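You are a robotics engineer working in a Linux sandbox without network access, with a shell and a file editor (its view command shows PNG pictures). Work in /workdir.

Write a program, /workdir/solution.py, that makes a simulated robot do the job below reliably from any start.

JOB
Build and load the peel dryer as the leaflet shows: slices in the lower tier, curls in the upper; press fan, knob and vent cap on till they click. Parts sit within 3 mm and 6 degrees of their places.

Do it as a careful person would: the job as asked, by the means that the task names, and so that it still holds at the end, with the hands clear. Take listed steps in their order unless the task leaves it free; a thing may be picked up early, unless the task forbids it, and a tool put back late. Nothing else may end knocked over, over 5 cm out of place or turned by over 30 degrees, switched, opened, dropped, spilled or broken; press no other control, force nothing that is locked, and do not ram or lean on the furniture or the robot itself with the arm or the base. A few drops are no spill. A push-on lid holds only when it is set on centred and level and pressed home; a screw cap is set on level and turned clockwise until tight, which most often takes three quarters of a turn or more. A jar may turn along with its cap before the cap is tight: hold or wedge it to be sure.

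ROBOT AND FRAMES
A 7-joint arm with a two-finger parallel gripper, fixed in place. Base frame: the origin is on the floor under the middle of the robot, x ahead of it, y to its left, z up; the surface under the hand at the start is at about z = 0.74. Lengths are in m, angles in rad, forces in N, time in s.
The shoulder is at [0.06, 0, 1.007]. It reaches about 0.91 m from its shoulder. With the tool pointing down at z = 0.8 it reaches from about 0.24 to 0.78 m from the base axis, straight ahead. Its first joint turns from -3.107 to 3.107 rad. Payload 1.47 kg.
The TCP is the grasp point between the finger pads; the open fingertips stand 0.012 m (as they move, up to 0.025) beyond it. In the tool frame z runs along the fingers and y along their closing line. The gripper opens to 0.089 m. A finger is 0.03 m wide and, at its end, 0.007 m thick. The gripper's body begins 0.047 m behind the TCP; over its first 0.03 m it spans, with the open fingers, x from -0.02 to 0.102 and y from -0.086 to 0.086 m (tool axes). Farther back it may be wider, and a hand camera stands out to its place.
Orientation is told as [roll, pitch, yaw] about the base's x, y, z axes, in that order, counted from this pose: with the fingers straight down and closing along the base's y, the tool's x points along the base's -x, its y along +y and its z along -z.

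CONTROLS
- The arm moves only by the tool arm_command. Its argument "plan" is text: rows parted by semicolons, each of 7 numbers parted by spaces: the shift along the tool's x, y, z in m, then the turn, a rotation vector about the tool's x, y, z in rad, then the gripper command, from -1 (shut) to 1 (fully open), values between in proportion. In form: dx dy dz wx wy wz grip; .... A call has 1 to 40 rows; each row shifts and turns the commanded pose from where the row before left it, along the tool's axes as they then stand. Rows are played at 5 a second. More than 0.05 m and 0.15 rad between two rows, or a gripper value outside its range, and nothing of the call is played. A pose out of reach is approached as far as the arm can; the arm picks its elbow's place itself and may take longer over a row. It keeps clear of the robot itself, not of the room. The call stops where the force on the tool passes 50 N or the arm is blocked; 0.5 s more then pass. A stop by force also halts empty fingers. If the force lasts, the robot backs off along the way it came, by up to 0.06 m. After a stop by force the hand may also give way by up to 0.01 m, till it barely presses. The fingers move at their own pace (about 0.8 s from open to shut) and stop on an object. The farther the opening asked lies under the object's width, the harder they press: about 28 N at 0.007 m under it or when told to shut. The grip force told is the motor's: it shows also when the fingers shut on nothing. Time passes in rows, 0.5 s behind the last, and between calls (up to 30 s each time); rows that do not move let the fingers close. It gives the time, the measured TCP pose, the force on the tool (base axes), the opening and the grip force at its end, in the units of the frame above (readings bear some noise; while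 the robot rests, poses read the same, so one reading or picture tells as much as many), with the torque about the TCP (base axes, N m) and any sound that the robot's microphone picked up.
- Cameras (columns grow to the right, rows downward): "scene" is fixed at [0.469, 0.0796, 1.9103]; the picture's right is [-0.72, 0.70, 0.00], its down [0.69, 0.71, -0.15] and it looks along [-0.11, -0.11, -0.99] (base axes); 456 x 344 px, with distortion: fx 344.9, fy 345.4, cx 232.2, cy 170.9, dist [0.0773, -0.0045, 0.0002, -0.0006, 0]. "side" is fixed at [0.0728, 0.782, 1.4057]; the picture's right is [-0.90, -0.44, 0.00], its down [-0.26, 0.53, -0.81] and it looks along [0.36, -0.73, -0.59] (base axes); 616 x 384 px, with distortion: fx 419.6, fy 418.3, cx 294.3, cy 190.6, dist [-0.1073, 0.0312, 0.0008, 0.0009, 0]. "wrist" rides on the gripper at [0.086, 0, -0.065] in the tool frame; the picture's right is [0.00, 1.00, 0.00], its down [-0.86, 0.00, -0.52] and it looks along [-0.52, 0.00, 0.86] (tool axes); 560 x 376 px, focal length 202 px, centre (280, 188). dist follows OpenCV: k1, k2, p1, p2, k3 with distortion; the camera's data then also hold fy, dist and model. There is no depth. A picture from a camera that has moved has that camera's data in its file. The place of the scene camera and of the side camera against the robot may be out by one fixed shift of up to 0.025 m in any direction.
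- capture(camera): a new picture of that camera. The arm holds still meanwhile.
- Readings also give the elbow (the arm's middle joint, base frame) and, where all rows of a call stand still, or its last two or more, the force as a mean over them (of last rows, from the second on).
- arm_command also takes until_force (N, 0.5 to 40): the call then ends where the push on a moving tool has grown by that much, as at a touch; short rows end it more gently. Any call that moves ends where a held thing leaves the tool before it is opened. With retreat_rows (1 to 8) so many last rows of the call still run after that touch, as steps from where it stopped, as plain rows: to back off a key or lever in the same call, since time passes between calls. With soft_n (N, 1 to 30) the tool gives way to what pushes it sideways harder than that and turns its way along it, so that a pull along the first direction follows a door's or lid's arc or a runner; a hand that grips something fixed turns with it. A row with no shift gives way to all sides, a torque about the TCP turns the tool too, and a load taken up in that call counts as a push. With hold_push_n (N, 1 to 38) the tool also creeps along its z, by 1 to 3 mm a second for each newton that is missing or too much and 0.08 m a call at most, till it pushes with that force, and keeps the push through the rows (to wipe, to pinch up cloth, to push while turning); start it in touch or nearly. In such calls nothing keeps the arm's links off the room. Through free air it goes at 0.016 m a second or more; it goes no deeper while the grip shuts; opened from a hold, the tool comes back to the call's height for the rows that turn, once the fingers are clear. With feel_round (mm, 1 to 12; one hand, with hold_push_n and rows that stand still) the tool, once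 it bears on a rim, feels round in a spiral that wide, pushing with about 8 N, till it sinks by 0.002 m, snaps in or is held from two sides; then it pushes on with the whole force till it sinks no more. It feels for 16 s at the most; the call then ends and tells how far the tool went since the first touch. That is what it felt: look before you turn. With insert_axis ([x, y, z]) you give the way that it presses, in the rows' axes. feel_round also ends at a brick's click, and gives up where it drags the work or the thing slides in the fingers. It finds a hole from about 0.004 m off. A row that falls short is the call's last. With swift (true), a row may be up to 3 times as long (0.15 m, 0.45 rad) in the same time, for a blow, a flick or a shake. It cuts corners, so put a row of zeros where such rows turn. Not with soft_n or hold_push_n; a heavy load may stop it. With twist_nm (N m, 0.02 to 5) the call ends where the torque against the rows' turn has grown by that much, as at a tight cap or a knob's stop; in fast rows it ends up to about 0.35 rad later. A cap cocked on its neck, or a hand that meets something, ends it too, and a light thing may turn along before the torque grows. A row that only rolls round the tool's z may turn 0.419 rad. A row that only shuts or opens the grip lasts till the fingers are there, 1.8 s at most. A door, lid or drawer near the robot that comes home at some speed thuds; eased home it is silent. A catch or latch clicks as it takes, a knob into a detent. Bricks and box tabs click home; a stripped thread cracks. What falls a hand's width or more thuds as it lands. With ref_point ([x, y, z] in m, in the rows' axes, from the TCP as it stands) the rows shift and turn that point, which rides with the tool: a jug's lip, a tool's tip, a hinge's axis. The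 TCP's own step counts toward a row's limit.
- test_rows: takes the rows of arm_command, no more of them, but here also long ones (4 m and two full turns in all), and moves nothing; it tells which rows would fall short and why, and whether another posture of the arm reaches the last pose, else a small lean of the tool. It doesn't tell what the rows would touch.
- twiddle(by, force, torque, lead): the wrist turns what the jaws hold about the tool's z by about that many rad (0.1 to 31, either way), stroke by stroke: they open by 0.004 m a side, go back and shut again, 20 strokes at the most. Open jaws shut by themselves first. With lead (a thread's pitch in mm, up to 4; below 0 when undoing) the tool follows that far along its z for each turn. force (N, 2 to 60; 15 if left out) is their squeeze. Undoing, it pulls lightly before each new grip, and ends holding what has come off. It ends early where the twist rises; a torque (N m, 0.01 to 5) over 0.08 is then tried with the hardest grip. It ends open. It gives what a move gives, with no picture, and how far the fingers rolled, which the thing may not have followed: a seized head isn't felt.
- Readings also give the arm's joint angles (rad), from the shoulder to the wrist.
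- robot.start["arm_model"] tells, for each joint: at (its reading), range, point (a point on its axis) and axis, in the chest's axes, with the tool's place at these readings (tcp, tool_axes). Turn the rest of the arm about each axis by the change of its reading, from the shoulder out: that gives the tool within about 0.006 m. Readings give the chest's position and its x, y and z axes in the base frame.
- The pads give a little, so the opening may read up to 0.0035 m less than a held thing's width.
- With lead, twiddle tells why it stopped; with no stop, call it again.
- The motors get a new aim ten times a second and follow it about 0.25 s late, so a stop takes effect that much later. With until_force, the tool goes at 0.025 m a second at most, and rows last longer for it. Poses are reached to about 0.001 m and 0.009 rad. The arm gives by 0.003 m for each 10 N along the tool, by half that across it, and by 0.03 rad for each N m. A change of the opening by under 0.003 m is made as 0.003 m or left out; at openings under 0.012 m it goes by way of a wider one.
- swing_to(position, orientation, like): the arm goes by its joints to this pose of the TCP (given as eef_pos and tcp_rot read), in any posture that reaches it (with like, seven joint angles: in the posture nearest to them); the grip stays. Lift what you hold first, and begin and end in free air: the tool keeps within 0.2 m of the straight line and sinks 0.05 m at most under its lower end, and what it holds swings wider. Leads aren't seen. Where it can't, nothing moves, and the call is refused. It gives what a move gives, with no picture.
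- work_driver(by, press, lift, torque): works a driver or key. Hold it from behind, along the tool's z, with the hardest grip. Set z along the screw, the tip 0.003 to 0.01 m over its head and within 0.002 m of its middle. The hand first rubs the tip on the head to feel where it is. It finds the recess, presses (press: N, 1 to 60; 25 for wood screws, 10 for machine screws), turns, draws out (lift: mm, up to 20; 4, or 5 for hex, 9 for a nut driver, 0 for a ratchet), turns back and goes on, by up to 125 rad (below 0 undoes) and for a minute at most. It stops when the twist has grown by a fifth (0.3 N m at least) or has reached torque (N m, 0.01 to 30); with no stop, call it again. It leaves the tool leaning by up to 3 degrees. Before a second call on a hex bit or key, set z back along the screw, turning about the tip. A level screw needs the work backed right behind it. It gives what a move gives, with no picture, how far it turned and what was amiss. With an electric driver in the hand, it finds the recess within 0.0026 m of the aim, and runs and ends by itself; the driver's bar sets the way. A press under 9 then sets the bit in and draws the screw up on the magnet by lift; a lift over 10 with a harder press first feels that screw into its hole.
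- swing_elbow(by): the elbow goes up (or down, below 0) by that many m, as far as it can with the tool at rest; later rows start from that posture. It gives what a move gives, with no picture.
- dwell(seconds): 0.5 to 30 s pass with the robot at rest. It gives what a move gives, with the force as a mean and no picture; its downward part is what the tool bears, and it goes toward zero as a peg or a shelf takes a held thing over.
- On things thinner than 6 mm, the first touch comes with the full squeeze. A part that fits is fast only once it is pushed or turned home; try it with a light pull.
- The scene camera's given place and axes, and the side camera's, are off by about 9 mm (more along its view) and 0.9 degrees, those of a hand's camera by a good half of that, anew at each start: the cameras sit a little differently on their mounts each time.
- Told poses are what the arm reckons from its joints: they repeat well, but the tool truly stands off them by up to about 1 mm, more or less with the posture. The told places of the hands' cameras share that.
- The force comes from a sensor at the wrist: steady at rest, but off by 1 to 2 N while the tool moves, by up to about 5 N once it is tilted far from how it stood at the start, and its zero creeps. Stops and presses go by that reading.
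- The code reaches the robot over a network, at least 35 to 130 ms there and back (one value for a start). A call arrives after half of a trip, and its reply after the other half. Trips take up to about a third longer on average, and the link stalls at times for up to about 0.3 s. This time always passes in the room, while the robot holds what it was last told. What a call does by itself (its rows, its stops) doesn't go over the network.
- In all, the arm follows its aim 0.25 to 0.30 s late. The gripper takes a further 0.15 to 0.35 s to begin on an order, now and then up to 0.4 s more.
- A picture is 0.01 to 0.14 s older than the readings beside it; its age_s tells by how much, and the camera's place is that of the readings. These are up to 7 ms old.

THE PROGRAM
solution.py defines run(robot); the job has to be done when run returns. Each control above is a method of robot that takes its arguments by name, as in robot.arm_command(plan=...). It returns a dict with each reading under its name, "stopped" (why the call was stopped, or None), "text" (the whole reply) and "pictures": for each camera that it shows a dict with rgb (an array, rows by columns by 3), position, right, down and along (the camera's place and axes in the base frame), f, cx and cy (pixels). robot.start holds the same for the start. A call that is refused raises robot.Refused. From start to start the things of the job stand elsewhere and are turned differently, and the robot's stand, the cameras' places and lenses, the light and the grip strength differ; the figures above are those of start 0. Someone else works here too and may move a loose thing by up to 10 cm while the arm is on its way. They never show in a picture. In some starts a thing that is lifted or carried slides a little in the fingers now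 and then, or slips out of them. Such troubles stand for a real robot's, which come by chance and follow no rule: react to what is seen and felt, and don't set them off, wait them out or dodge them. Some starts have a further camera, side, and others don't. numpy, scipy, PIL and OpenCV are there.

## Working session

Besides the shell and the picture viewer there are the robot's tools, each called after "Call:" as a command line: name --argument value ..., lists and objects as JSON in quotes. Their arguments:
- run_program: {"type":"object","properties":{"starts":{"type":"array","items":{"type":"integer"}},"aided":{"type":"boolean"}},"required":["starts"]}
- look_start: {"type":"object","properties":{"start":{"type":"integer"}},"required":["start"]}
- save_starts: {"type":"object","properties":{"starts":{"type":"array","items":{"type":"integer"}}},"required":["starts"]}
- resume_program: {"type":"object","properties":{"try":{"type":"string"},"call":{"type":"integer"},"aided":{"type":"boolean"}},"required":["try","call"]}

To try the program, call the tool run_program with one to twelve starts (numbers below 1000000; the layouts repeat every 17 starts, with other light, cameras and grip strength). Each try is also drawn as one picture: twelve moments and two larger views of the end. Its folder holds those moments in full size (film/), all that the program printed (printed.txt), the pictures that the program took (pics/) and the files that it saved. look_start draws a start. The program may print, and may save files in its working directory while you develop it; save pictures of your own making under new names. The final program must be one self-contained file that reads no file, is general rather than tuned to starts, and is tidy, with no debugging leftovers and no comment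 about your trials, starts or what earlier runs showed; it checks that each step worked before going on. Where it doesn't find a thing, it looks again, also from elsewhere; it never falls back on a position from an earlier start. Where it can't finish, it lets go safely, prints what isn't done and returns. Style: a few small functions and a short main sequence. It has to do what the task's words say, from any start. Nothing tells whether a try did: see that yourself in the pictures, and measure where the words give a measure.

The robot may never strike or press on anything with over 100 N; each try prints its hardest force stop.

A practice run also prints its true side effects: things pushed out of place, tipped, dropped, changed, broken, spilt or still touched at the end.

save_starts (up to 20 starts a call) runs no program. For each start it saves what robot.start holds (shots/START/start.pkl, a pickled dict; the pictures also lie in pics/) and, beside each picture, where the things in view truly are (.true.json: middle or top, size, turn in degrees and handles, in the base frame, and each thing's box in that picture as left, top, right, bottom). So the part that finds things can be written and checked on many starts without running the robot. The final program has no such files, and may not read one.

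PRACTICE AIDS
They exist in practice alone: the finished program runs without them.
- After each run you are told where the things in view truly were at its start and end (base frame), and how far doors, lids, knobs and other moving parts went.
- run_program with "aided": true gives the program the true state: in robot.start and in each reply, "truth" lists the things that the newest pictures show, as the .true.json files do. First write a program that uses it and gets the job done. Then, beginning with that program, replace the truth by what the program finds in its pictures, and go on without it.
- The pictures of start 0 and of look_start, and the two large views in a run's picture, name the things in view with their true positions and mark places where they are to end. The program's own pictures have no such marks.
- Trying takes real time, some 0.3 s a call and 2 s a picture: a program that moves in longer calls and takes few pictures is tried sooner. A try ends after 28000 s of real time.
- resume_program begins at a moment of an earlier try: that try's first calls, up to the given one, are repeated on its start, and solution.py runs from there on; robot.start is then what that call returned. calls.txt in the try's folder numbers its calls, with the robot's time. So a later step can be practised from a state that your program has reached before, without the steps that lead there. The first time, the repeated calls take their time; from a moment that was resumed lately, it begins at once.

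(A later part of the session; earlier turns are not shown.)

```bash
cd /workdir && cat src/g_job.py
```

```text
# ---------------------------------------------------------------- planning

HOVER = 14
RETRIES = 8


def grip_pose(grip, spin, lean, offset, rise):
    """The hand's pose on a part, with the fingers' low corner at the wanted height."""
    corner = np.copysign(min(15 * np.cos(lean), 1.5 / np.tan(abs(lean) + 1e-6)), lean)
    return (pose(yaw=spin) @ pose(corner + offset, 0, grip.tips + rise, pitch=lean)
            @ pose(-np.copysign(15, lean), 0, fingertip(grip.width)))


def spread(grip, taking):
    """The opening with which the fingers come to a part or leave it."""
    return grip.width + ((10 if grip.soft else 16) if taking else (4.5 if grip.soft else 9))


def top_view(kind, hand):
    return hand @ pose(50, 0, 200 if kind.radius > 50 else 150)


def seat_view(kind, hand):
    return pose(z=80 if kind.radius > 50 else 60) @ hand @ pose(30)


def crowding(points, poses, solids):
    """A cost that grows as the hand comes near to things."""
    room = min(clearance(apply(T, points), solids) for T in poses)
    return np.inf if room < 0.2 else 6 / min(room, 12) - 0.5


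def awkwardness(hand):
    """A cost for leaning the hand and for turning its camera toward the robot."""
    lean = np.arccos(min(hand[2, 2], 1))
    return lean * (5 + 2 * lean) + 0.3 * (1 + np.cos(numbers(hand)[5] - bearing(hand))) if lean < 1.25 else np.inf


def cheapest(options, extra):
    """Of (cost, choice) pairs, the one that is cheapest with the extra cost added."""
    best = (np.inf, None)
    for cost, choice in sorted(options, key=lambda option: option[0]):
        if cost >= best[0]:
            break
        best = min(best, (cost + extra(choice, best[0] - cost), choice), key=lambda option: option[0])
    return best


def plan_seat(bench, step, seats, grip, held):
    """The cost, and the seat turned as it suits the hand, for a part that sits in the hand at held."""
    points, solids = hand_points(spread(grip, False)), bench.obstacles()

    def hand(seat):
        return bench.base @ seat @ pose(z=step.fall) @ inv(held)

    def extra(seat, limit):
        T = hand(seat)
        cost = crowding(points, [T, pose(z=15) @ T, T @ pose(z=25)], solids)
        return cost if cost < limit and bench.arm.reaches(T, seat_view(step.kind, T)) else np.inf

    return cheapest([(awkwardness(hand(seat @ turn)), seat @ turn) for seat in seats for turn in step.kind.turns], extra)


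def plan_grip(bench, step, seats, part, steady, rough=False):
    """The hand's pose on the part that serves best both to take it and to seat it; if rough, as though it lay level."""
    grip, at, seating = GRIPS[part.kind], levelled(part.pose) if rough else part.pose, {}
    floor = box(-2000, 2000, -2000, 2000, 0, TABLE - 8 if at[2, 2] > 0.99 else apply(at, part.kind.bounds)[:, 2].min() - 1)
    points, solids = hand_points(spread(grip, True)), bench.obstacles(but=part) + [floor]

    def extra(choice, limit):
        T = at @ grip_pose(grip, *choice)
        way = [T, T @ pose(z=20), T @ pose(z=45), pose(z=50) @ T, pose(z=90) @ T] + [top_view(part.kind, T)] * (not steady)
        cost = crowding(points, way, solids) if bench.arm.reaches(*way[::2], way[-1]) else np.inf
        shape = (choice[0] * bool(part.kind.period), *choice[1:])
        if cost < limit and shape not in seating:
            seating[shape] = plan_seat(bench, step, seats, grip, inv(grip_pose(grip, *shape)) @ grip.upright)[0]
        return cost + seating.get(shape, np.inf)

    def cost(choice):
        T = at @ grip_pose(grip, *choice)
        repeats = sum(distance(T, other) < 30 and abs(T[:3, 1] @ other[:3, 1]) > 0.85 for other in bench.tried)
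        return awkwardness(T) + 0.5 * choice[3] + steady * angle(T, bench.arm.hand) + 2 * repeats

    leans = radians([0, 10, 20, 30, 37, 44, 50, 56, -10, -20, -30])
    choice = cheapest([(cost(choice), choice) for choice in product(grip.spins, leans, grip.offsets, (0, 2))], extra)[1]
    if choice is None:
        raise Trouble(f"there is no way to grip the {part.kind.name}")
    return at @ grip_pose(grip, *choice)


# ---------------------------------------------------------------- taking

def choose(bench, step, seats):
    """The part of the step's kind to take next, and the hand's pose on it; None if there is none."""
    parts = [thing for thing in bench.loose if thing.kind in step.forms]
    for part in sorted(parts, key=lambda thing: (thing.score < 0.6, apart(thing.pose, bench.base))):
        with suppress(Trouble):
            return part, plan_grip(bench, step, seats, part, 0, rough=True)
    return None, None


def find(bench, step, seats):
    """Goes to look down on a part of the step's kind. Returns the part and the picture."""
    for attempt in range(6):
        part, hand = choose(bench, step, seats)
        if part is None:
            bench.hunt(step.forms, bench.base @ step.seats[0] @ pose(z=50)) if attempt % 3 == 2 else bench.survey()
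            continue
        bench.travel(top_view(part.kind, hand))
        view = bench.look()
        bench.refresh([view], 150)
        for thing in bench.loose:
            if thing.kind is part.kind and apart(thing.pose, part.pose) < 15:
                return thing, view
    raise Trouble(f"no {step.kind.name} was found that can be gripped")


def measure(bench, step, seats, part, top):
    """Looks at the part from where the fingers will come at it. Returns the hand's pose on it."""
    views, hand = [top.behind(bench.dryer())], plan_grip(bench, step, seats, part, 1, rough=True)
    for _ in range(3):
        bench.travel(hand @ pose(z=45))
        views.append(bench.look().behind(bench.dryer()))
        part.pose = settle(part.kind, part.pose, views, (0, -4, 4), TRUST, (0.35, 0.7)).pose
        if support(part.kind, part.pose, views[-1:]) < 0.35:
            bench.loose.remove(part)
            bench.hunt(step.forms, pose(z=35) @ part.pose)
            raise Trouble(f"the {part.kind.name} is not where it seemed")
        hand = plan_grip(bench, step, seats, part, 3)
        if angle(hand, bench.arm.hand) < 0.3:
            break
    return hand


def close(arm, grip):
    """Shuts the fingers on the part: firmly, or on food just enough to hold it. Returns whether they have it."""
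    arm.grip(grip.width - (2 if grip.soft else 8))
    return arm.keeps() or arm.keeps() if grip.soft else abs(arm.opening - grip.width) < 4


def take(bench, step, seats):
    """Finds a part, grips it and lifts it."""
    part, top = find(bench, step, seats)
    arm, grip, part.score = bench.arm, GRIPS[part.kind], 0.5
    arm.grip(spread(grip, True))
    hand = measure(bench, step, seats, part, top)
    bench.travel(hand @ pose(z=35))
    bench.tried.append(hand)
    if not arm.move(hand, 2.5, until_force=5):
        arm.move(arm.hand @ pose(z=1.5))
        if distance(arm.hand, hand) > 6:
            raise Trouble(f"the fingers met something on the way to the {part.kind.name}")
    if not close(arm, grip):
        raise Trouble(f"the fingers missed the {part.kind.name}")
    bench.loose.remove(part)
    bench.held, bench.grip = Thing(step.kind, inv(arm.hand) @ part.pose @ grip.upright), grip
    if not arm.move(pose(z=25) @ arm.aim, 5):
        raise Trouble(f"the {part.kind.name} did not lift")


def let_go(bench):
    arm = bench.arm
    arm.grip(max(spread(bench.grip, False), arm.opening + 4) if bench.held else arm.opening + 4)
    bench.held = None
    arm.move(arm.aim @ pose(z=25), 5)
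    arm.move(pose(z=40) @ arm.aim)


def recover(bench, step):
    """Sets down what the hand holds where it came from, takes the hand clear, and sees where the part now lies."""
    arm, held = bench.arm, bench.held
    if held:
        with suppress(Trouble):
            if arm.holds():
                bench.carry(pose(z=30) @ bench.tried[-1])
        with suppress(Trouble):
            if arm.holds() and arm.move(pose(z=(bench.tried[-1] - arm.aim)[2, 3] + 10) @ arm.aim, 3, until_force=4):
                arm.move(pose(z=-14) @ arm.aim, 0.8, until_force=3)
        spot = arm.hand @ held.pose
    let_go(bench)
    if held:
        bench.hunt(step.forms, pose(z=10) @ spot)


# ---------------------------------------------------------------- seating

def standoff(kind, error):
    """How far above their places the points of a part are, given its pose in its seat's frame."""
    return apply(error, kind.bounds)[:, 2] - kind.bounds[:, 2]


def lower(bench, step, seat, attempt):
    """Leads the held part down into its seat, a little differently at each attempt. Returns whether it went in."""
    arm, kind, place = bench.arm, step.kind, bench.base @ seat
    nudge = pose(*0.6 * np.sqrt(attempt) * np.array([np.cos(2.4 * attempt), np.sin(2.4 * attempt)]))
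    corner = nearest_turn(pose(), inv(seat) if kind is FILTER else inv(bench.held.pose) @ pose(yaw=pi / 4 + pi * attempt), kind.period)
    way = [pose(z=step.entry) @ corner @ stage @ inv(corner) for stage in step.way]
    goal = step.fall if step.soft else step.fall - 4

    def hand(shift):
        return place @ nudge @ shift @ inv(bench.held.pose)

    def height():
        if kind.radius > 50:
            bench.watch_held(bench.look())
        return standoff(kind, inv(place) @ arm.hand @ bench.held.pose).max()

    if kind is FILTER:
        # The first touch on the pocket tells how far the filter hangs out of the fingers.
        arm.move(hand(pose(z=6) @ way.pop(0)), 1, until_force=4)
        arm.move(hand(pose(z=-1) @ way[0]), 0.5, until_force=2.5)
        bench.held.pose = inv(arm.hand) @ pose(z=min((hand(way[0]) - arm.hand)[2, 3] + 0.8, 0)) @ arm.hand @ bench.held.pose
    if way:
        all(arm.move(hand(stage), 1, until_force=12) for stage in way)
        if height() > step.entry - 1:
            return False
    else:
        arm.move(hand(pose(z=step.entry + 3)), 2, until_force=3)
    arm.move(hand(pose(z=goal)), 0.6, until_force=3)
    if step.clicks and height() > step.entry - 3:
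        arm.feel_round()
    if height() > (step.fall + 2.5 if step.soft else step.entry - 2):
        return False
    if step.top and "snap" not in arm.sounds:
        arm.move(pose(z=goal - height()) @ arm.aim, 0.8, until_force=16)
        arm.move(arm.hand)
    return True


def seat_part(bench, step, seats):
    """Carries the held part to a seat, sets it in and lets go."""
    arm = bench.arm

    def hand(height):
        return bench.base @ seat @ pose(z=height) @ inv(bench.held.pose)

    for _ in range(3):
        seat, was = plan_seat(bench, step, seats, bench.grip, bench.held.pose)[1], bench.base
        if seat is None:
            raise Trouble(f"the {step.kind.name} cannot be seated as it is held")
        bench.carry(seat_view(step.kind, hand(step.fall)))
        above = bench.look()
        bench.watch_held(above)
        bench.track([above])
        if apart(was, bench.base) < 10:
            break
    for attempt in range(6):
        arm.move(hand(step.entry + HOVER), 5, until_force=4)
        near = bench.look()
        bench.watch_held(near)
        bench.track([near] if attempt else [above, near])
        if lower(bench, step, seat, attempt):
            return let_go(bench)
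        arm.move(pose(z=step.entry + 4 - standoff(step.kind, inv(bench.base @ seat) @ arm.hand @ bench.held.pose).min()) @ arm.aim, 4)
    raise Trouble(f"the {step.kind.name} does not go in")


def reach_down(bench, tips, opening):
    """Brings the fingers over the one of these fingertip poses that leaves most room. Returns the hand's pose there."""
    points, solids, hands = hand_points(opening), bench.obstacles(), [T @ pose(z=fingertip(opening)) for T in tips]
    hand = cheapest([(awkwardness(T), T) for T in hands],
                    lambda T, _: crowding(points, [T], solids) if bench.arm.reaches(T, pose(z=70) @ T) else np.inf)[1]
    if hand is None:
        raise Trouble("the fingers cannot reach the part in the dryer")
    bench.arm.grip(opening)
    bench.travel(pose(z=70) @ hand)
    return hand


def press_home(bench, step):
    """Presses on the part's top with shut fingers, harder by stages. Returns whether it went home."""
    arm = bench.arm
    if "snap" in arm.sounds:
        return True
    bench.built = [thing for thing in bench.built if thing.kind is not step.kind]
    hand = reach_down(bench, [bench.base @ step.seats[0] @ pose(*step.top) @ turn for turn in step.kind.turns], 0)
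    arm.move(hand @ pose(z=step.entry + 2), 5, until_force=5)
    rest, touched = arm.force, not arm.move(hand @ pose(z=-4), 0.8, until_force=4)
    target = arm.hand
    while touched and "snap" not in arm.sounds and (arm.force - rest)[2] < 37 and (hand - target)[2, 3] < 18:
        if not step.clicks and (arm.hand - hand)[2, 3] < 0:
            break
        target = pose(*0.1 * (arm.force - rest)[:2], -1.5) @ target
        touched = arm.move(target, 0.8)
    home = "snap" in arm.sounds if step.clicks else touched and abs(arm.hand - hand)[2, 3] < 2
    arm.move(hand @ pose(z=70), 6)
    arm.grip(60)
    return home


def coax(bench, thing, seat, attempt):
    """Slides a piece of food to its seat under a light touch; a slice that is far off is tipped a little, to pass the grid."""
    arm, height, place = bench.arm, thing.kind.bounds[:, 2].max(), bench.base @ seat
    top = pose(*apply(thing.pose, [0, 0, height / 2]) + [0, 0, height / 2 + 4])
    if thing.kind is SLICE and apart(thing.pose, place) > 4 and attempt % 3:
        side = top @ pose(yaw=numbers(bench.base)[5] + np.arctan2(seat[1, 3], seat[0, 3]) + 1.1 * (-1) ** attempt) @ pose(16)
        hand = reach_down(bench, [side @ pose(pitch=0.12) @ pose(-15, yaw=yaw) for yaw in (0, pi)], 0)
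    else:
        hand = reach_down(bench, [top @ turn for turn in thing.kind.turns], 14)
    arm.move(hand, 4, until_force=3)
    if not arm.move(pose(z=-8) @ hand, 0.3, until_force=2):
        arm.move(pose(*(place - thing.pose)[:2, 3]) @ arm.aim, 0.4, hold_push_n=2)
        arm.aim = arm.hand
    arm.move(pose(z=60) @ arm.aim, 5)
    arm.grip(60)


# ---------------------------------------------------------------- checking

def look_over(bench, step):
    """Pictures of the step's seats from two spots; the dryer's place is measured anew in them."""
    middle = bench.base @ np.mean(step.seats, axis=0)
    outline, solids = apply(middle, step.kind.outline[:, :3]), bench.dryer()

    def spots(turn):
        above = pose(*middle[:3, 3], yaw=bearing(bench.base) + pi + turn)
        return [above @ pose(50, 0, 150, pitch=0.2), above @ pose(-35, 0, 120, pitch=0.2)]

    def cost(turn):
        return abs(turn) + 4 * hidden(outline, (spots(turn)[1] @ bench.camera.mount)[:3, 3], solids).mean()

    for turn in sorted(np.arange(-4, 4) * pi / 4, key=cost):
        views = bench.look_from(spots(turn)) if bench.arm.reaches(*spots(turn)) else []
        if len(views) == 2:
            with suppress(Trouble):
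                if step.kind not in (TIER, LID):
                    bench.track(views)
            return [view.behind(bench.dryer()) for view in views]
    raise Trouble("the dryer cannot be looked over")


def inspect(bench, step, tolerance):
    """Counts the parts that sit in the step's seats as built, others there as loose. Returns the food that lies awry."""
    bench.built = [thing for thing in bench.built if not any(thing.pose is seat for seat in step.seats)]
    kind, views, awry = step.kind, look_over(bench, step), []
    starts = [bench.base @ seat for seat in step.seats] + views[0].search(kind, bench.base @ np.mean(step.seats, axis=0), 75)
    for thing in distinct(settle(kind, T, views, np.arange(0, step.entry + 3, 4), TRUST) for T in starts):
        bench.loose = [other for other in bench.loose if other.kind is not kind or distance(other.pose, thing.pose) > 20]
        seat = min(step.seats, key=lambda seat: apart(bench.base @ seat, thing.pose))
        error = inv(bench.base @ seat) @ thing.pose
        lift = np.abs(standoff(kind, error)).max()
        if step.soft and apart(error, pose()) < 25 and not any(other.pose is seat for other in bench.built):
            if lift < 4:
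                thing.pose = fit(kind, bench.base @ seat @ pose(*error[:2, 3]), views, [3, 3, 0.2, 0.002, 0.002, 0])
            awry += [(thing, seat)] * bool(lift >= 4 or apart(thing.pose, bench.base @ seat) > tolerance)
        elif step.soft or apart(error, pose()) > 8 or lift > (step.entry if step.top else 4):
            bench.loose.append(thing)
            continue
        bench.built.append(Thing(kind, seat))
    return awry


def carry_out(bench, step):
    """Does one step of the leaflet, trying again until it is seen, felt or heard to be done."""
    def free():
        return [seat for seat in step.seats if not any(thing.pose is seat for thing in bench.built)]

    bench.arm.sounds, bench.tried, awry = "", [], []
    for attempt in range(len(step.seats) + RETRIES):
        try:
            for thing, seat in awry:
                bench.built = [other for other in bench.built if other.pose is not seat]
                coax(bench, thing, seat, attempt)
            if free() and not awry:
                take(bench, step, free())
                seat_part(bench, step, free())
            if step.top and press_home(bench, step):
                return bench.built.append(Thing(step.kind, step.seats[0]))
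        except Trouble as trouble:
            print(f"Trying again: {trouble}.")
            with suppress(Trouble):
                recover(bench, step)
        awry = inspect(bench, step, 1.7 + 0.1 * attempt)
        if not (free() or awry or step.top):
            return None
    raise Trouble(f"the {step.kind.name} could not be fitted")


def run(robot):
    bench, left = Bench(robot), list(STEPS)
    try:
        bench.begin()
        while left:
            carry_out(bench, left[0])
            left.pop(0)
        print("The dryer is built and loaded.")
    except (Trouble, robot.Refused) as trouble:
        print(f"Stopped: {trouble}. Not done: {', '.join(step.kind.name for step in left)}.")
```

```bash
cd /workdir && cat debug.py drops.py build.sh dev.py bench_at.py resume.py step.sh prof.py data.py; ls runs
```

```text
# ---- development only
import pickle, time, traceback
LOG, TRUE = [], {}
np.set_printoptions(suppress=True, linewidth=250)
def _n(T): return (numbers(T) * [1, 1, 1, 57.3, 57.3, 57.3]).round(1).tolist()
_out = open('log.txt', 'w')
def say(*a): print(*a, file=_out, flush=True)
def _wrap(owner, name, after=None, before=None):
    get = (lambda: owner[name]) if isinstance(owner, dict) else (lambda: getattr(owner, name))
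    f = get()
    def g(*a, **k):
        state = before(*a, **k) if before else None
        try: r = f(*a, **k)
        except Trouble as t:
            say('   !!', name, t); raise
        if after: after(r, state, *a, **k)
        return r
    owner.__setitem__(name, g) if isinstance(owner, dict) else setattr(owner, name, g)
CALLS, FORCES = [0], []
def _read(r, s, arm, reply):
    arm.last = reply; CALLS[0] += 1; FORCES.append(reply['force'][2])
    if reply.get('heard') or reply.get('stopped'): say('      heard', reply.get('heard'), 'stopped', reply.get('stopped'), reply['force'], reply.get('torque'))
_wrap(Arm, 'read', _read)
def _truth(b, kind, T):
    names = {'air filter': FILTER, 'fan guard': GUARD, 'drying tier': TIER, 'mandarin slice': SLICE, 'peel curl': CURL, 'dryer lid': LID, 'fan': FAN, 'vent cap': CAP}
    mid = apply(T, [0, 0, kind.bounds[:, 2].max() / 2])
    d = [np.multiply(t['centre'], 1000) - mid for t in TRUE.get('last') or [] if names.get(t['name']) is kind and 'centre' in t]
    return (min(d, key=norm) @ b.arm.hand[:3, :3]).round(1).tolist() if d else ''
def _near(kind, spot):
    word = {FILTER: 'filter', GUARD: 'guard', TIER: 'tier', SLICE: 'slice', CURL: 'curl', LID: 'lid', CAP: 'cap', KNOB: 'knob', FAN: 'fan'}[kind]
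    return [(np.multiply(t['centre'], 1000).round().tolist(), t.get('tilt')) for t in TRUE.get('last') or [] if t['name'].endswith(word) and 'centre' in t and norm(np.multiply(t['centre'][:2], 1000) - spot[:2, 3]) < 130]
def _look(v, s, b):
    CALLS[0] += 1
    v.index = len(LOG)
    LOG.append(dict(rgb=(v.image * 255).round().astype(np.uint8), f=v.focal, cx=v.centre[0], cy=v.centre[1], hand=v.hand, opening=b.arm.opening, solids=v.solids,
                    base=b.base, held=b.held and (b.held.kind.name, b.held.pose), built=[(t.kind.name, t.pose) for t in b.built],
                    loose=[(t.kind.name, t.pose, t.score) for t in b.loose], mount=b.camera.mount, white=b.camera.white, leaflet=b.leaflet,
                    asked=b.arm.asked, tried=list(b.tried), holder=b.holder, grip=next((k.name for k in GRIPS if GRIPS[k] is b.grip), None), aim=b.arm.aim, truth=TRUE.get('last'), start={k: v for k, v in b.arm.robot.start.items() if k not in ('pictures', 'truth')}))
    say('    pic', v.index, 'call', CALLS[0] - 1, 't', b.arm.last['time'], _n(v.hand))
_wrap(Bench, 'look', _look)
_wrap(Bench, 'travel')
_wrap(Arm, 'swing', None, lambda arm, T: distance(arm.hand, T) < 15 and arm.holds() and say('      drift', (T - arm.hand)[:3, 3].round(1).tolist(), (arm.joints - arm.joints_for(T)).round(2).tolist()))
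_wrap(Bench, 'hunt', lambda r, s, b, kinds, spot: say('    hunt', _n(spot)[:3], [(t.kind.name, _n(t.pose), round(float(t.score), 2)) for t in b.loose if not any(t is o for o in s)], 'TRUE', _near(kinds[0], spot)), lambda b, *a: list(b.loose))
_wrap(Bench, 'refresh', lambda r, s, b, v, span: say('    loose', [(t.kind.name, *t.pose[:3, 3].round().astype(int).tolist(), round(np.degrees(np.arccos(min(1, t.pose[2, 2])))), round(float(t.score), 2)) for t in b.loose if span > 200 or not any(t is o for o in s)]), lambda b, v, span: list(b.loose))
_wrap(Bench, 'begin', lambda r, s, b: say('BEGIN base', _n(b.base), 'mount', _n(inv(Camera().mount) @ b.camera.mount), 'leaflet', len(b.leaflet)))
def _track(r, s, b, views):
    top = [t for t in b.built if t.kind in (BASE, TIER, LID)][-1]
    say('    track', top.kind.name, _n(inv(s @ top.pose) @ b.base @ top.pose), round(likeness(top.kind, b.base @ top.pose, [v.behind(b.dryer(but=top)) for v in views], TRUST), 2))
_wrap(Bench, 'track', _track, lambda b, v: b.base)
_wrap(Bench, 'watch_held', lambda r, s, b, *v: say('    held', _n(b.held.pose @ inv(s))[3:], (b.held.pose - s)[:3, 3].round(1).tolist(), round(b.held.score, 2), 'open', round(b.arm.opening, 1), b.arm.squeeze, 'true', _truth(b, b.held.kind, b.arm.hand @ b.held.pose)), lambda b, *v: b.held.pose)
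_wrap(Arm, "move", lambda r, s, arm, T, *a, **k: (k or a == (0.8,)) and say('      move', a, k, r, 'left', (T - arm.hand)[:3, 3].round(1).tolist(), 'F', arm.last['force']))
_wrap(Arm, 'grip', lambda r, s, arm, o: say('      grip', round(o, 1), '->', round(arm.opening, 1), arm.squeeze))
_wrap(Arm, 'feel_round', lambda r, s, arm: say('      feel', (arm.hand - s)[:3, 3].round(1)), lambda arm: arm.hand)
_wrap(globals(), 'press_home', lambda r, s, b, step: say('  pressed', r, b.arm.sounds, 'max', max(FORCES, default=0)), lambda *a: FORCES.clear())
_wrap(globals(), 'lower', lambda r, s, b, step, seat, k: say('    lower', k, r, _n(inv(b.base @ seat) @ b.arm.hand @ b.held.pose)))
_wrap(globals(), 'plan_grip', lambda r, s, b, step, seats, part, *a, **k: say('    grip plan', _n(inv(part.pose) @ r), 'part', _n(part.pose), 'cpu', round(time.process_time() - s, 1)), lambda *a, **k: time.process_time())
_wrap(globals(), 'carry_out', None, lambda b, step: say('STEP', step.kind.name))
for _name in ('take', 'seat_part', 'press_home', 'recover', 'let_go', 'coax'):
    _wrap(globals(), _name, None, lambda *a, _name=_name: say('  ' + _name, 'call', CALLS[0] - 1))
def _errors(b, step):
    base = [t for t in TRUE.get('last') or [] if t['name'] == 'peel dryer base']
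    return [_truth(b, step.kind, b.base @ seat) for seat in step.seats if any(t.pose is seat for t in b.built)]
_wrap(globals(), 'inspect', lambda r, s, b, step, tol: say('  inspect', sum(t.kind is step.kind for t in b.built), 'built; awry', [_n(inv(b.base @ seat) @ t.pose) for t, seat in r], 'loose', [(_n(inv(b.base) @ t.pose), round(float(t.score), 2)) for t in b.loose if t.kind is step.kind and apart(t.pose, b.base) < 110], 'true', _errors(b, step)))
RETRIES = 5
_carry = carry_out
def carry_out(bench, step):
    try: _carry(bench, step)
    except Trouble as t:
        print('SKIP', t)
        if step.kind in (TIER, LID): raise
_run = run
def run(robot):
    t = time.time()
    capture = robot.capture
    class Spy:
        def __getattr__(s, n): return getattr(robot0, n)
        def capture(s, **k):
            r = capture(**k); TRUE['last'] = r.get('truth'); return r
    robot0, robot = robot, Spy()
    try: _run(robot)
    except Exception:
        say(traceback.format_exc()); print(traceback.format_exc()[-600:])
    finally:
        pickle.dump(LOG, open('log.pkl', 'wb')); print('real', round(time.time() - t), 'cpu', round(time.process_time()), 'pics', len(LOG))

# ---- drop test (development only)
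import random, zlib
DROP = dict(armed=False, done=set(), rate=1.0)
_bcarry, _follow = Bench.carry, Arm.follow
def bcarry(b, target):
    key = (b.held.kind.name, len(b.built))
    DROP['armed'] = key not in DROP['done']
    DROP['done'].add(key)
    DROP['rng'] = random.Random(zlib.crc32(repr((key, b.arm.robot.start['eef_pos'], b.base.round(0).tolist())).encode()))
    try: _bcarry(b, target)
    finally: DROP['armed'] = False
def follow(arm, path, **k):
    if not DROP['armed']: return _follow(arm, path, **k)
    DROP['armed'] = False
    n = DROP['rng'].randrange(0, min(len(path), 26))
    _follow(arm, path[:n])
    asked = arm.asked; arm.asked = arm.opening + 12
    arm.play([twist(A, B) * np.r_[arm.TOOL / 1000, arm.TOOL] for A, B in zip([arm.aim] + path[n:n + 3], path[n:n + 3])])
    arm.aim = arm.hand; arm.grip(asked)
    say('  DROP row', n, 'of', len(path), _n(arm.hand))
    if arm.holds(): return _follow(arm, path[n + 2:])
    raise Trouble('test drop')
Bench.carry, Arm.follow = bcarry, follow
cd /workdir; cat src/[a-z]_*.py > solution.py; [ "$1" = final ] || cat debug.py >> solution.py; [ "$1" = drops ] && cat drops.py >> solution.py; python -c "import ast;ast.parse(open('solution.py').read())"
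import glob,time,pickle
for f in sorted(glob.glob('/workdir/src/[a-z]_*.py')): exec(compile(open(f).read(),f,'exec'))
from montage import montage
np.set_printoptions(suppress=True,linewidth=200)
def mkview(cam,p):
    H=pose(*np.multiply(p['eef_pos'],1000),*p['tcp_rot'])
    v=View(cam,p,H,moved(hand_solids(p['opening']*1000),H)); v.name=p['name']; v.p=p; return v
def show(v,kind,T,half=None,out=300,gain=1.3,dots=True):
    half=half or kind.radius*1.5
    c=apply(T,[0,0,kind.outline[0,2]]);u=v.project(c);d=apply(inv(v.hand@v.camera.mount),c)[2];s=out/(2*half*v.focal/d)
    im=cv2.warpAffine(np.clip(v.image[...,::-1]/v.camera.white[::-1]*180*gain,0,255).astype(np.uint8),np.array([[s,0,out/2-s*u[0]],[0,s,out/2-s*u[1]]]),(out,out),flags=cv2.INTER_CUBIC)
    if dots:
        for a in (v.trace(kind,T)[1]-u)*s+out/2: cv2.circle(im,(int(a[0]*16),int(a[1]*16)),14,(255,0,255),-1,cv2.LINE_AA,4)
    return im
NAMES={'peel dryer base':BASE,'air filter':FILTER,'fan guard':GUARD,'drying tier':TIER,'mandarin slice':SLICE,'peel curl':CURL,'dryer lid':LID,'fan':FAN,'vent cap':CAP}
def truepose(t):
    T=pose(t['centre'][0]*1000,t['centre'][1]*1000,t['centre'][2]*1000-t['size'][2]*500,yaw=radians(t['yaw']))
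    return T@pose(-8,24) if t['name']=='peel dryer base' else T
def loadcal(n):
    from data import DATA
    L,TR=DATA[n]; cam=Camera(); cam.mount,cam.white,B=pickle.load(open('/workdir/cal.pkl','rb'))[n]
    V=[mkview(cam,p) for p in L]
    for v in V: v.solids=v.solids+moved(BASE.solids,B)
    return cam,V,TR,B
KINDS={k.name:k for k in LOOSE+[BASE,LEAFLET]}
def loadrun(name):
    d=sorted(glob.glob(f'/workdir/runs/{name}'))[-1]; L=pickle.load(open(d+'/log.pkl','rb')); V=[]
    class Lazy(list):
        def __getitem__(s,i):
            p=L[i]; cam=Camera(); q=p if p['base'] is not None else next((r for r in L if r['base'] is not None),p); cam.mount,cam.white=q['mount'],q['white']
            v=View(cam,p,p['hand'],p['solids']); v.p=p; return v
    return Lazy(range(len(L))),L
def overlay(v,things,scale=2,gain=1.2):
    im=cv2.resize(np.clip(v.p["rgb"][...,::-1]*float(gain),0,255).astype(np.uint8),None,fx=scale,fy=scale,interpolation=cv2.INTER_CUBIC)
    for k,T in things:
        for a in (v.trace(k,T)[1]+.5)*scale-.5: cv2.circle(im,(int(a[0]*16),int(a[1]*16)),14,(255,0,255),-1,cv2.LINE_AA,4)
    return im
def heldview(v): return v.in_hand(hand_solids(v.p['opening']))
from dev import *
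class R: pass
def bench_at(run,i):
    V,L=loadrun(run); p=L[i]; import re
    r=R(); r.start=p.get('start') or pickle.load(open(f"/workdir/shots/{re.search(r'start(\d+)',run).group(1)}/start.pkl",'rb'))
    b=Bench(r); b.camera.mount,b.camera.white,b.base,b.leaflet=p['mount'],p['white'],p['base'],p['leaflet']
    b.built=[Thing(KINDS[k],T) for k,T in p['built']]; b.loose=[Thing(KINDS[k],T,s) for k,T,s in p['loose']]; b.arm.hand=p['hand']
    return b,V,L
if __name__=='__main__':
    b,V,L=bench_at('014_start8',12)
    for t in b.loose: print(t.kind.name,numbers(t.pose)[:3].round(),round(np.hypot(t.pose[0,3]-60,t.pose[1,3])))
    knob=[t for t in b.loose if t.kind is KNOB][0]; step=STEPS[1]
    b.loose=[t for t in b.loose if t.kind is not FILTER]
    for lean in (30,37,44,50,55):
        for spin in SPINS:
            T=knob.pose@grip_pose(step,spin,radians(lean),0,0)
            ok=[b.arm.reaches(x) for x in (T,pose(z=90)@T,top_view(KNOB,T))]
            if ok[0]: print(lean,round(np.degrees(spin)),ok,round(clearance(apply(T,hand_points(43)),b.obstacles(but=knob)),1),plan_seat(b,step,inv(grip_pose(step,0,radians(lean),0,0)),step.seats)[0])
"""usage: resume.py run picindex script.py  -> solution.py that restores the bench as it was at that picture and runs script's main(bench)"""
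import sys,pickle,base64,glob,subprocess,re,numpy as np
run,i,script=sys.argv[1],int(sys.argv[2]),sys.argv[3]
d=sorted(glob.glob(f'/workdir/runs/{run}'))[-1]; p=pickle.load(open(d+'/log.pkl','rb'))[i]
state={k:p.get(k) for k in ('hand','opening','base','held','built','loose','mount','white','leaflet','asked','tried','holder','aim','grip')}
n=int(re.search(r'start(\d+)',d).group(1))
state['start']=p.get('start') or {k:v for k,v in pickle.load(open(f'/workdir/shots/{n}/start.pkl','rb')).items() if k!='pictures'}
call=int(re.search(rf'pic {i} call (\d+)',open(d+'/log.txt').read()).group(1))
subprocess.run('sh build.sh',shell=True)
open('solution.py','a').write(f'''
import base64
STATE=pickle.loads(base64.b64decode({base64.b64encode(pickle.dumps(state))!r}))
KINDS={{k.name:k for k in LOOSE+[BASE]}}
class Proxy:
    def __init__(s,r): s.r=r; s.start={{**STATE['start'],**r.start}}; s.start.update(eef_pos=(STATE['hand'][:3,3]/1000).tolist(),tcp_rot=numbers(STATE['hand'])[3:].tolist(),opening=STATE['opening']/1000)
    def __getattr__(s,n): return getattr(s.r,n)
def run(robot):
    b=Bench(Proxy(robot)); S=STATE
    b.camera.mount,b.camera.white,b.base,b.leaflet,b.tried,b.holder=S['mount'],S['white'],S['base'],S['leaflet'],S['tried'] or [],S['holder'] or []
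    TRUE['robot']=robot; b.grip=GRIPS[KINDS[S['grip']]] if S['grip'] else None
    b.built=[Thing(KINDS[k],T) for k,T in S['built']]; b.loose=[Thing(KINDS[k],T,s) for k,T,s in S['loose']]
    b.held=S['held'] and Thing(KINDS[S['held'][0]],S['held'][1])
    b.arm.asked=S['asked'] if S['asked'] is not None else max(0,S['opening']-8*bool(S['held']))
    b.arm.play(np.zeros((1,6)))
    try: main(b)
    except Exception: print(traceback.format_exc()[-900:])
    finally: pickle.dump(LOG, open('log.pkl', 'wb'))
'''+open(script).read())
print('resume',d.split('/')[-1],'call',call)
# usage: step.sh run step [n-th] [width]
awk -v s="STEP $2" -v n=${3:-1} '/^STEP/{on=0} $0==s{c++; if(c==n)on=1} on' /workdir/runs/$1/log.txt | grep -v "    loose" | sed 's/stopped in row [0-9]*: the force on the tool changed by as much as was asked; the commanded pose now lies on the row.s line, as far along as the tool got/TOUCH/; s/heard None stopped//; s/{.until_force.: \([0-9.]*\)}/\1N/; s/, /,/g' | cut -c1-${4:-150}
from bench_at import *
import cProfile,pstats,sys
def prof(name,f,n=7):
    p=cProfile.Profile(); t=time.time(); p.enable(); r=f(); p.disable(); print('==',name,round(time.time()-t,2))
    st=pstats.Stats(p); rows=sorted(st.stats.items(),key=lambda kv:-kv[1][3])
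    print('  ',[(k[2],v[0],round(v[3],2)) for k,v in rows if 'workdir/src' in k[0] and k[2][0]!='<'][:n+5]); return r
b,V,L=bench_at('021_start2',12)
views=[V[i] for i in range(1,6)]
prof('survey',lambda:b.refresh(views,400))
step=STEPS[5]; part=[t for t in b.loose if t.kind is SLICE][0]
b.built.append(Thing(TIER,pose(z=66)))
h=prof('plan',lambda:plan_grip(b,step,step.seats,part,0,True))
b.arm.swing=lambda T:None; b.arm.follow=lambda *a,**k:None; b.arm.hand=b.arm.aim=h@pose(z=30); b.arm.joints=b.arm.joints_for(b.arm.hand)
T=b.base@pose(z=200,yaw=pi/2)
prof('travel',lambda:b.travel(T))
prof('carry',lambda:b.carry(T))
b,V,L=bench_at('021_start1',62); b.look_from=lambda poses:[V[i] for i in (62,63,64)]
prof('hunt',lambda:b.hunt((SLICE,),pose(529.9,195.0,799.6)))
import glob,pickle,os
DATA={}
for f in sorted(glob.glob('/workdir/runs/01[12]_*/data.pkl')):
    n=int(f.split('start')[1].split('/')[0]); DATA[n]=pickle.load(open(f,'rb'))
DATA=dict(sorted(DATA.items(),key=lambda k:k[0]%17))
002_start0
003_start0
004_start0
005_start0
006_start0
007_start0
008_start0
009_start0
010_start0
011_start0
011_start1
011_start2
011_start3
011_start4
011_start5
011_start6
011_start7
011_start8
012_start10
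012_start11
012_start12
012_start13
012_start14
012_start15
012_start16
012_start17
012_start19
012_start20
012_start23
012_start9
013_start0
014_start0
014_start1
014_start4
014_start8
015_start0
016_start0
017_start1
018_start0
018_start1
018_start4
018_start8
019_start0
020_start0
021_start1
021_start10
021_start2
021_start3
021_start5
021_start6
021_start7
021_start9
022_start10
023_start10
024_start5
025_start6
026_start6
027_start6
028_start0
028_start11
028_start13
028_start15
028_start2
028_start4
028_start7
028_start9
```

```bash
cd /workdir && ls runs/021_start2 runs/021_start2/film | head -40; cat montage.py; env | grep -i -E "thread|omp"; python -c "
import numpy, cv2, scipy; print(numpy.__version__, cv2.__version__, scipy.__version__, cv2.getNumThreads())"; nproc; free -g; df -h /workdir | tail -1
```

```text
runs/021_start2:
calls.txt
film
film.png
log.pkl
log.txt
pics
printed.txt
solution.py

runs/021_start2/film:
00_0s.png
01_71s.png
02_98s.png
03_139s.png
04_197s.png
05_250s.png
06_355s.png
07_443s.png
08_624s.png
09_863s.png
10_957s.png
11_1081s.png
import sys,cv2,numpy as np
def montage(files,cols,scale=1,out='v/m.png',labels=None):
    ims=[cv2.imread(f) if isinstance(f,str) else f for f in files]
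    h=max(i.shape[0] for i in ims);w=max(i.shape[1] for i in ims)
    rows=(len(ims)+cols-1)//cols
    M=np.zeros((int(h*scale)*rows,int(w*scale)*cols,3),np.uint8)
    for k,i in enumerate(ims):
        i=cv2.resize(i,(int(i.shape[1]*scale),int(i.shape[0]*scale)),interpolation=cv2.INTER_CUBIC if scale>1 else cv2.INTER_AREA)
        if labels: cv2.putText(i,str(labels[k]),(4,14),0,0.5,(0,255,255),1)
        r,c=divmod(k,cols)
        M[r*int(h*scale):r*int(h*scale)+i.shape[0],c*int(w*scale):c*int(w*scale)+i.shape[1]]=i
    cv2.imwrite(out,M)
if __name__=='__main__':
    montage(sys.argv[4:],int(sys.argv[2]),float(sys.argv[3]),sys.argv[1],[f[-22:] for f in sys.argv[4:]])
2.3.5 4.12.0 1.16.1 2
2
               total        used        free      shared  buff/cache   available
Mem:               3           0           3           0           0           3
Swap:              0           0           0
/dev/vda        252G  7.3G   74G   9% /
```

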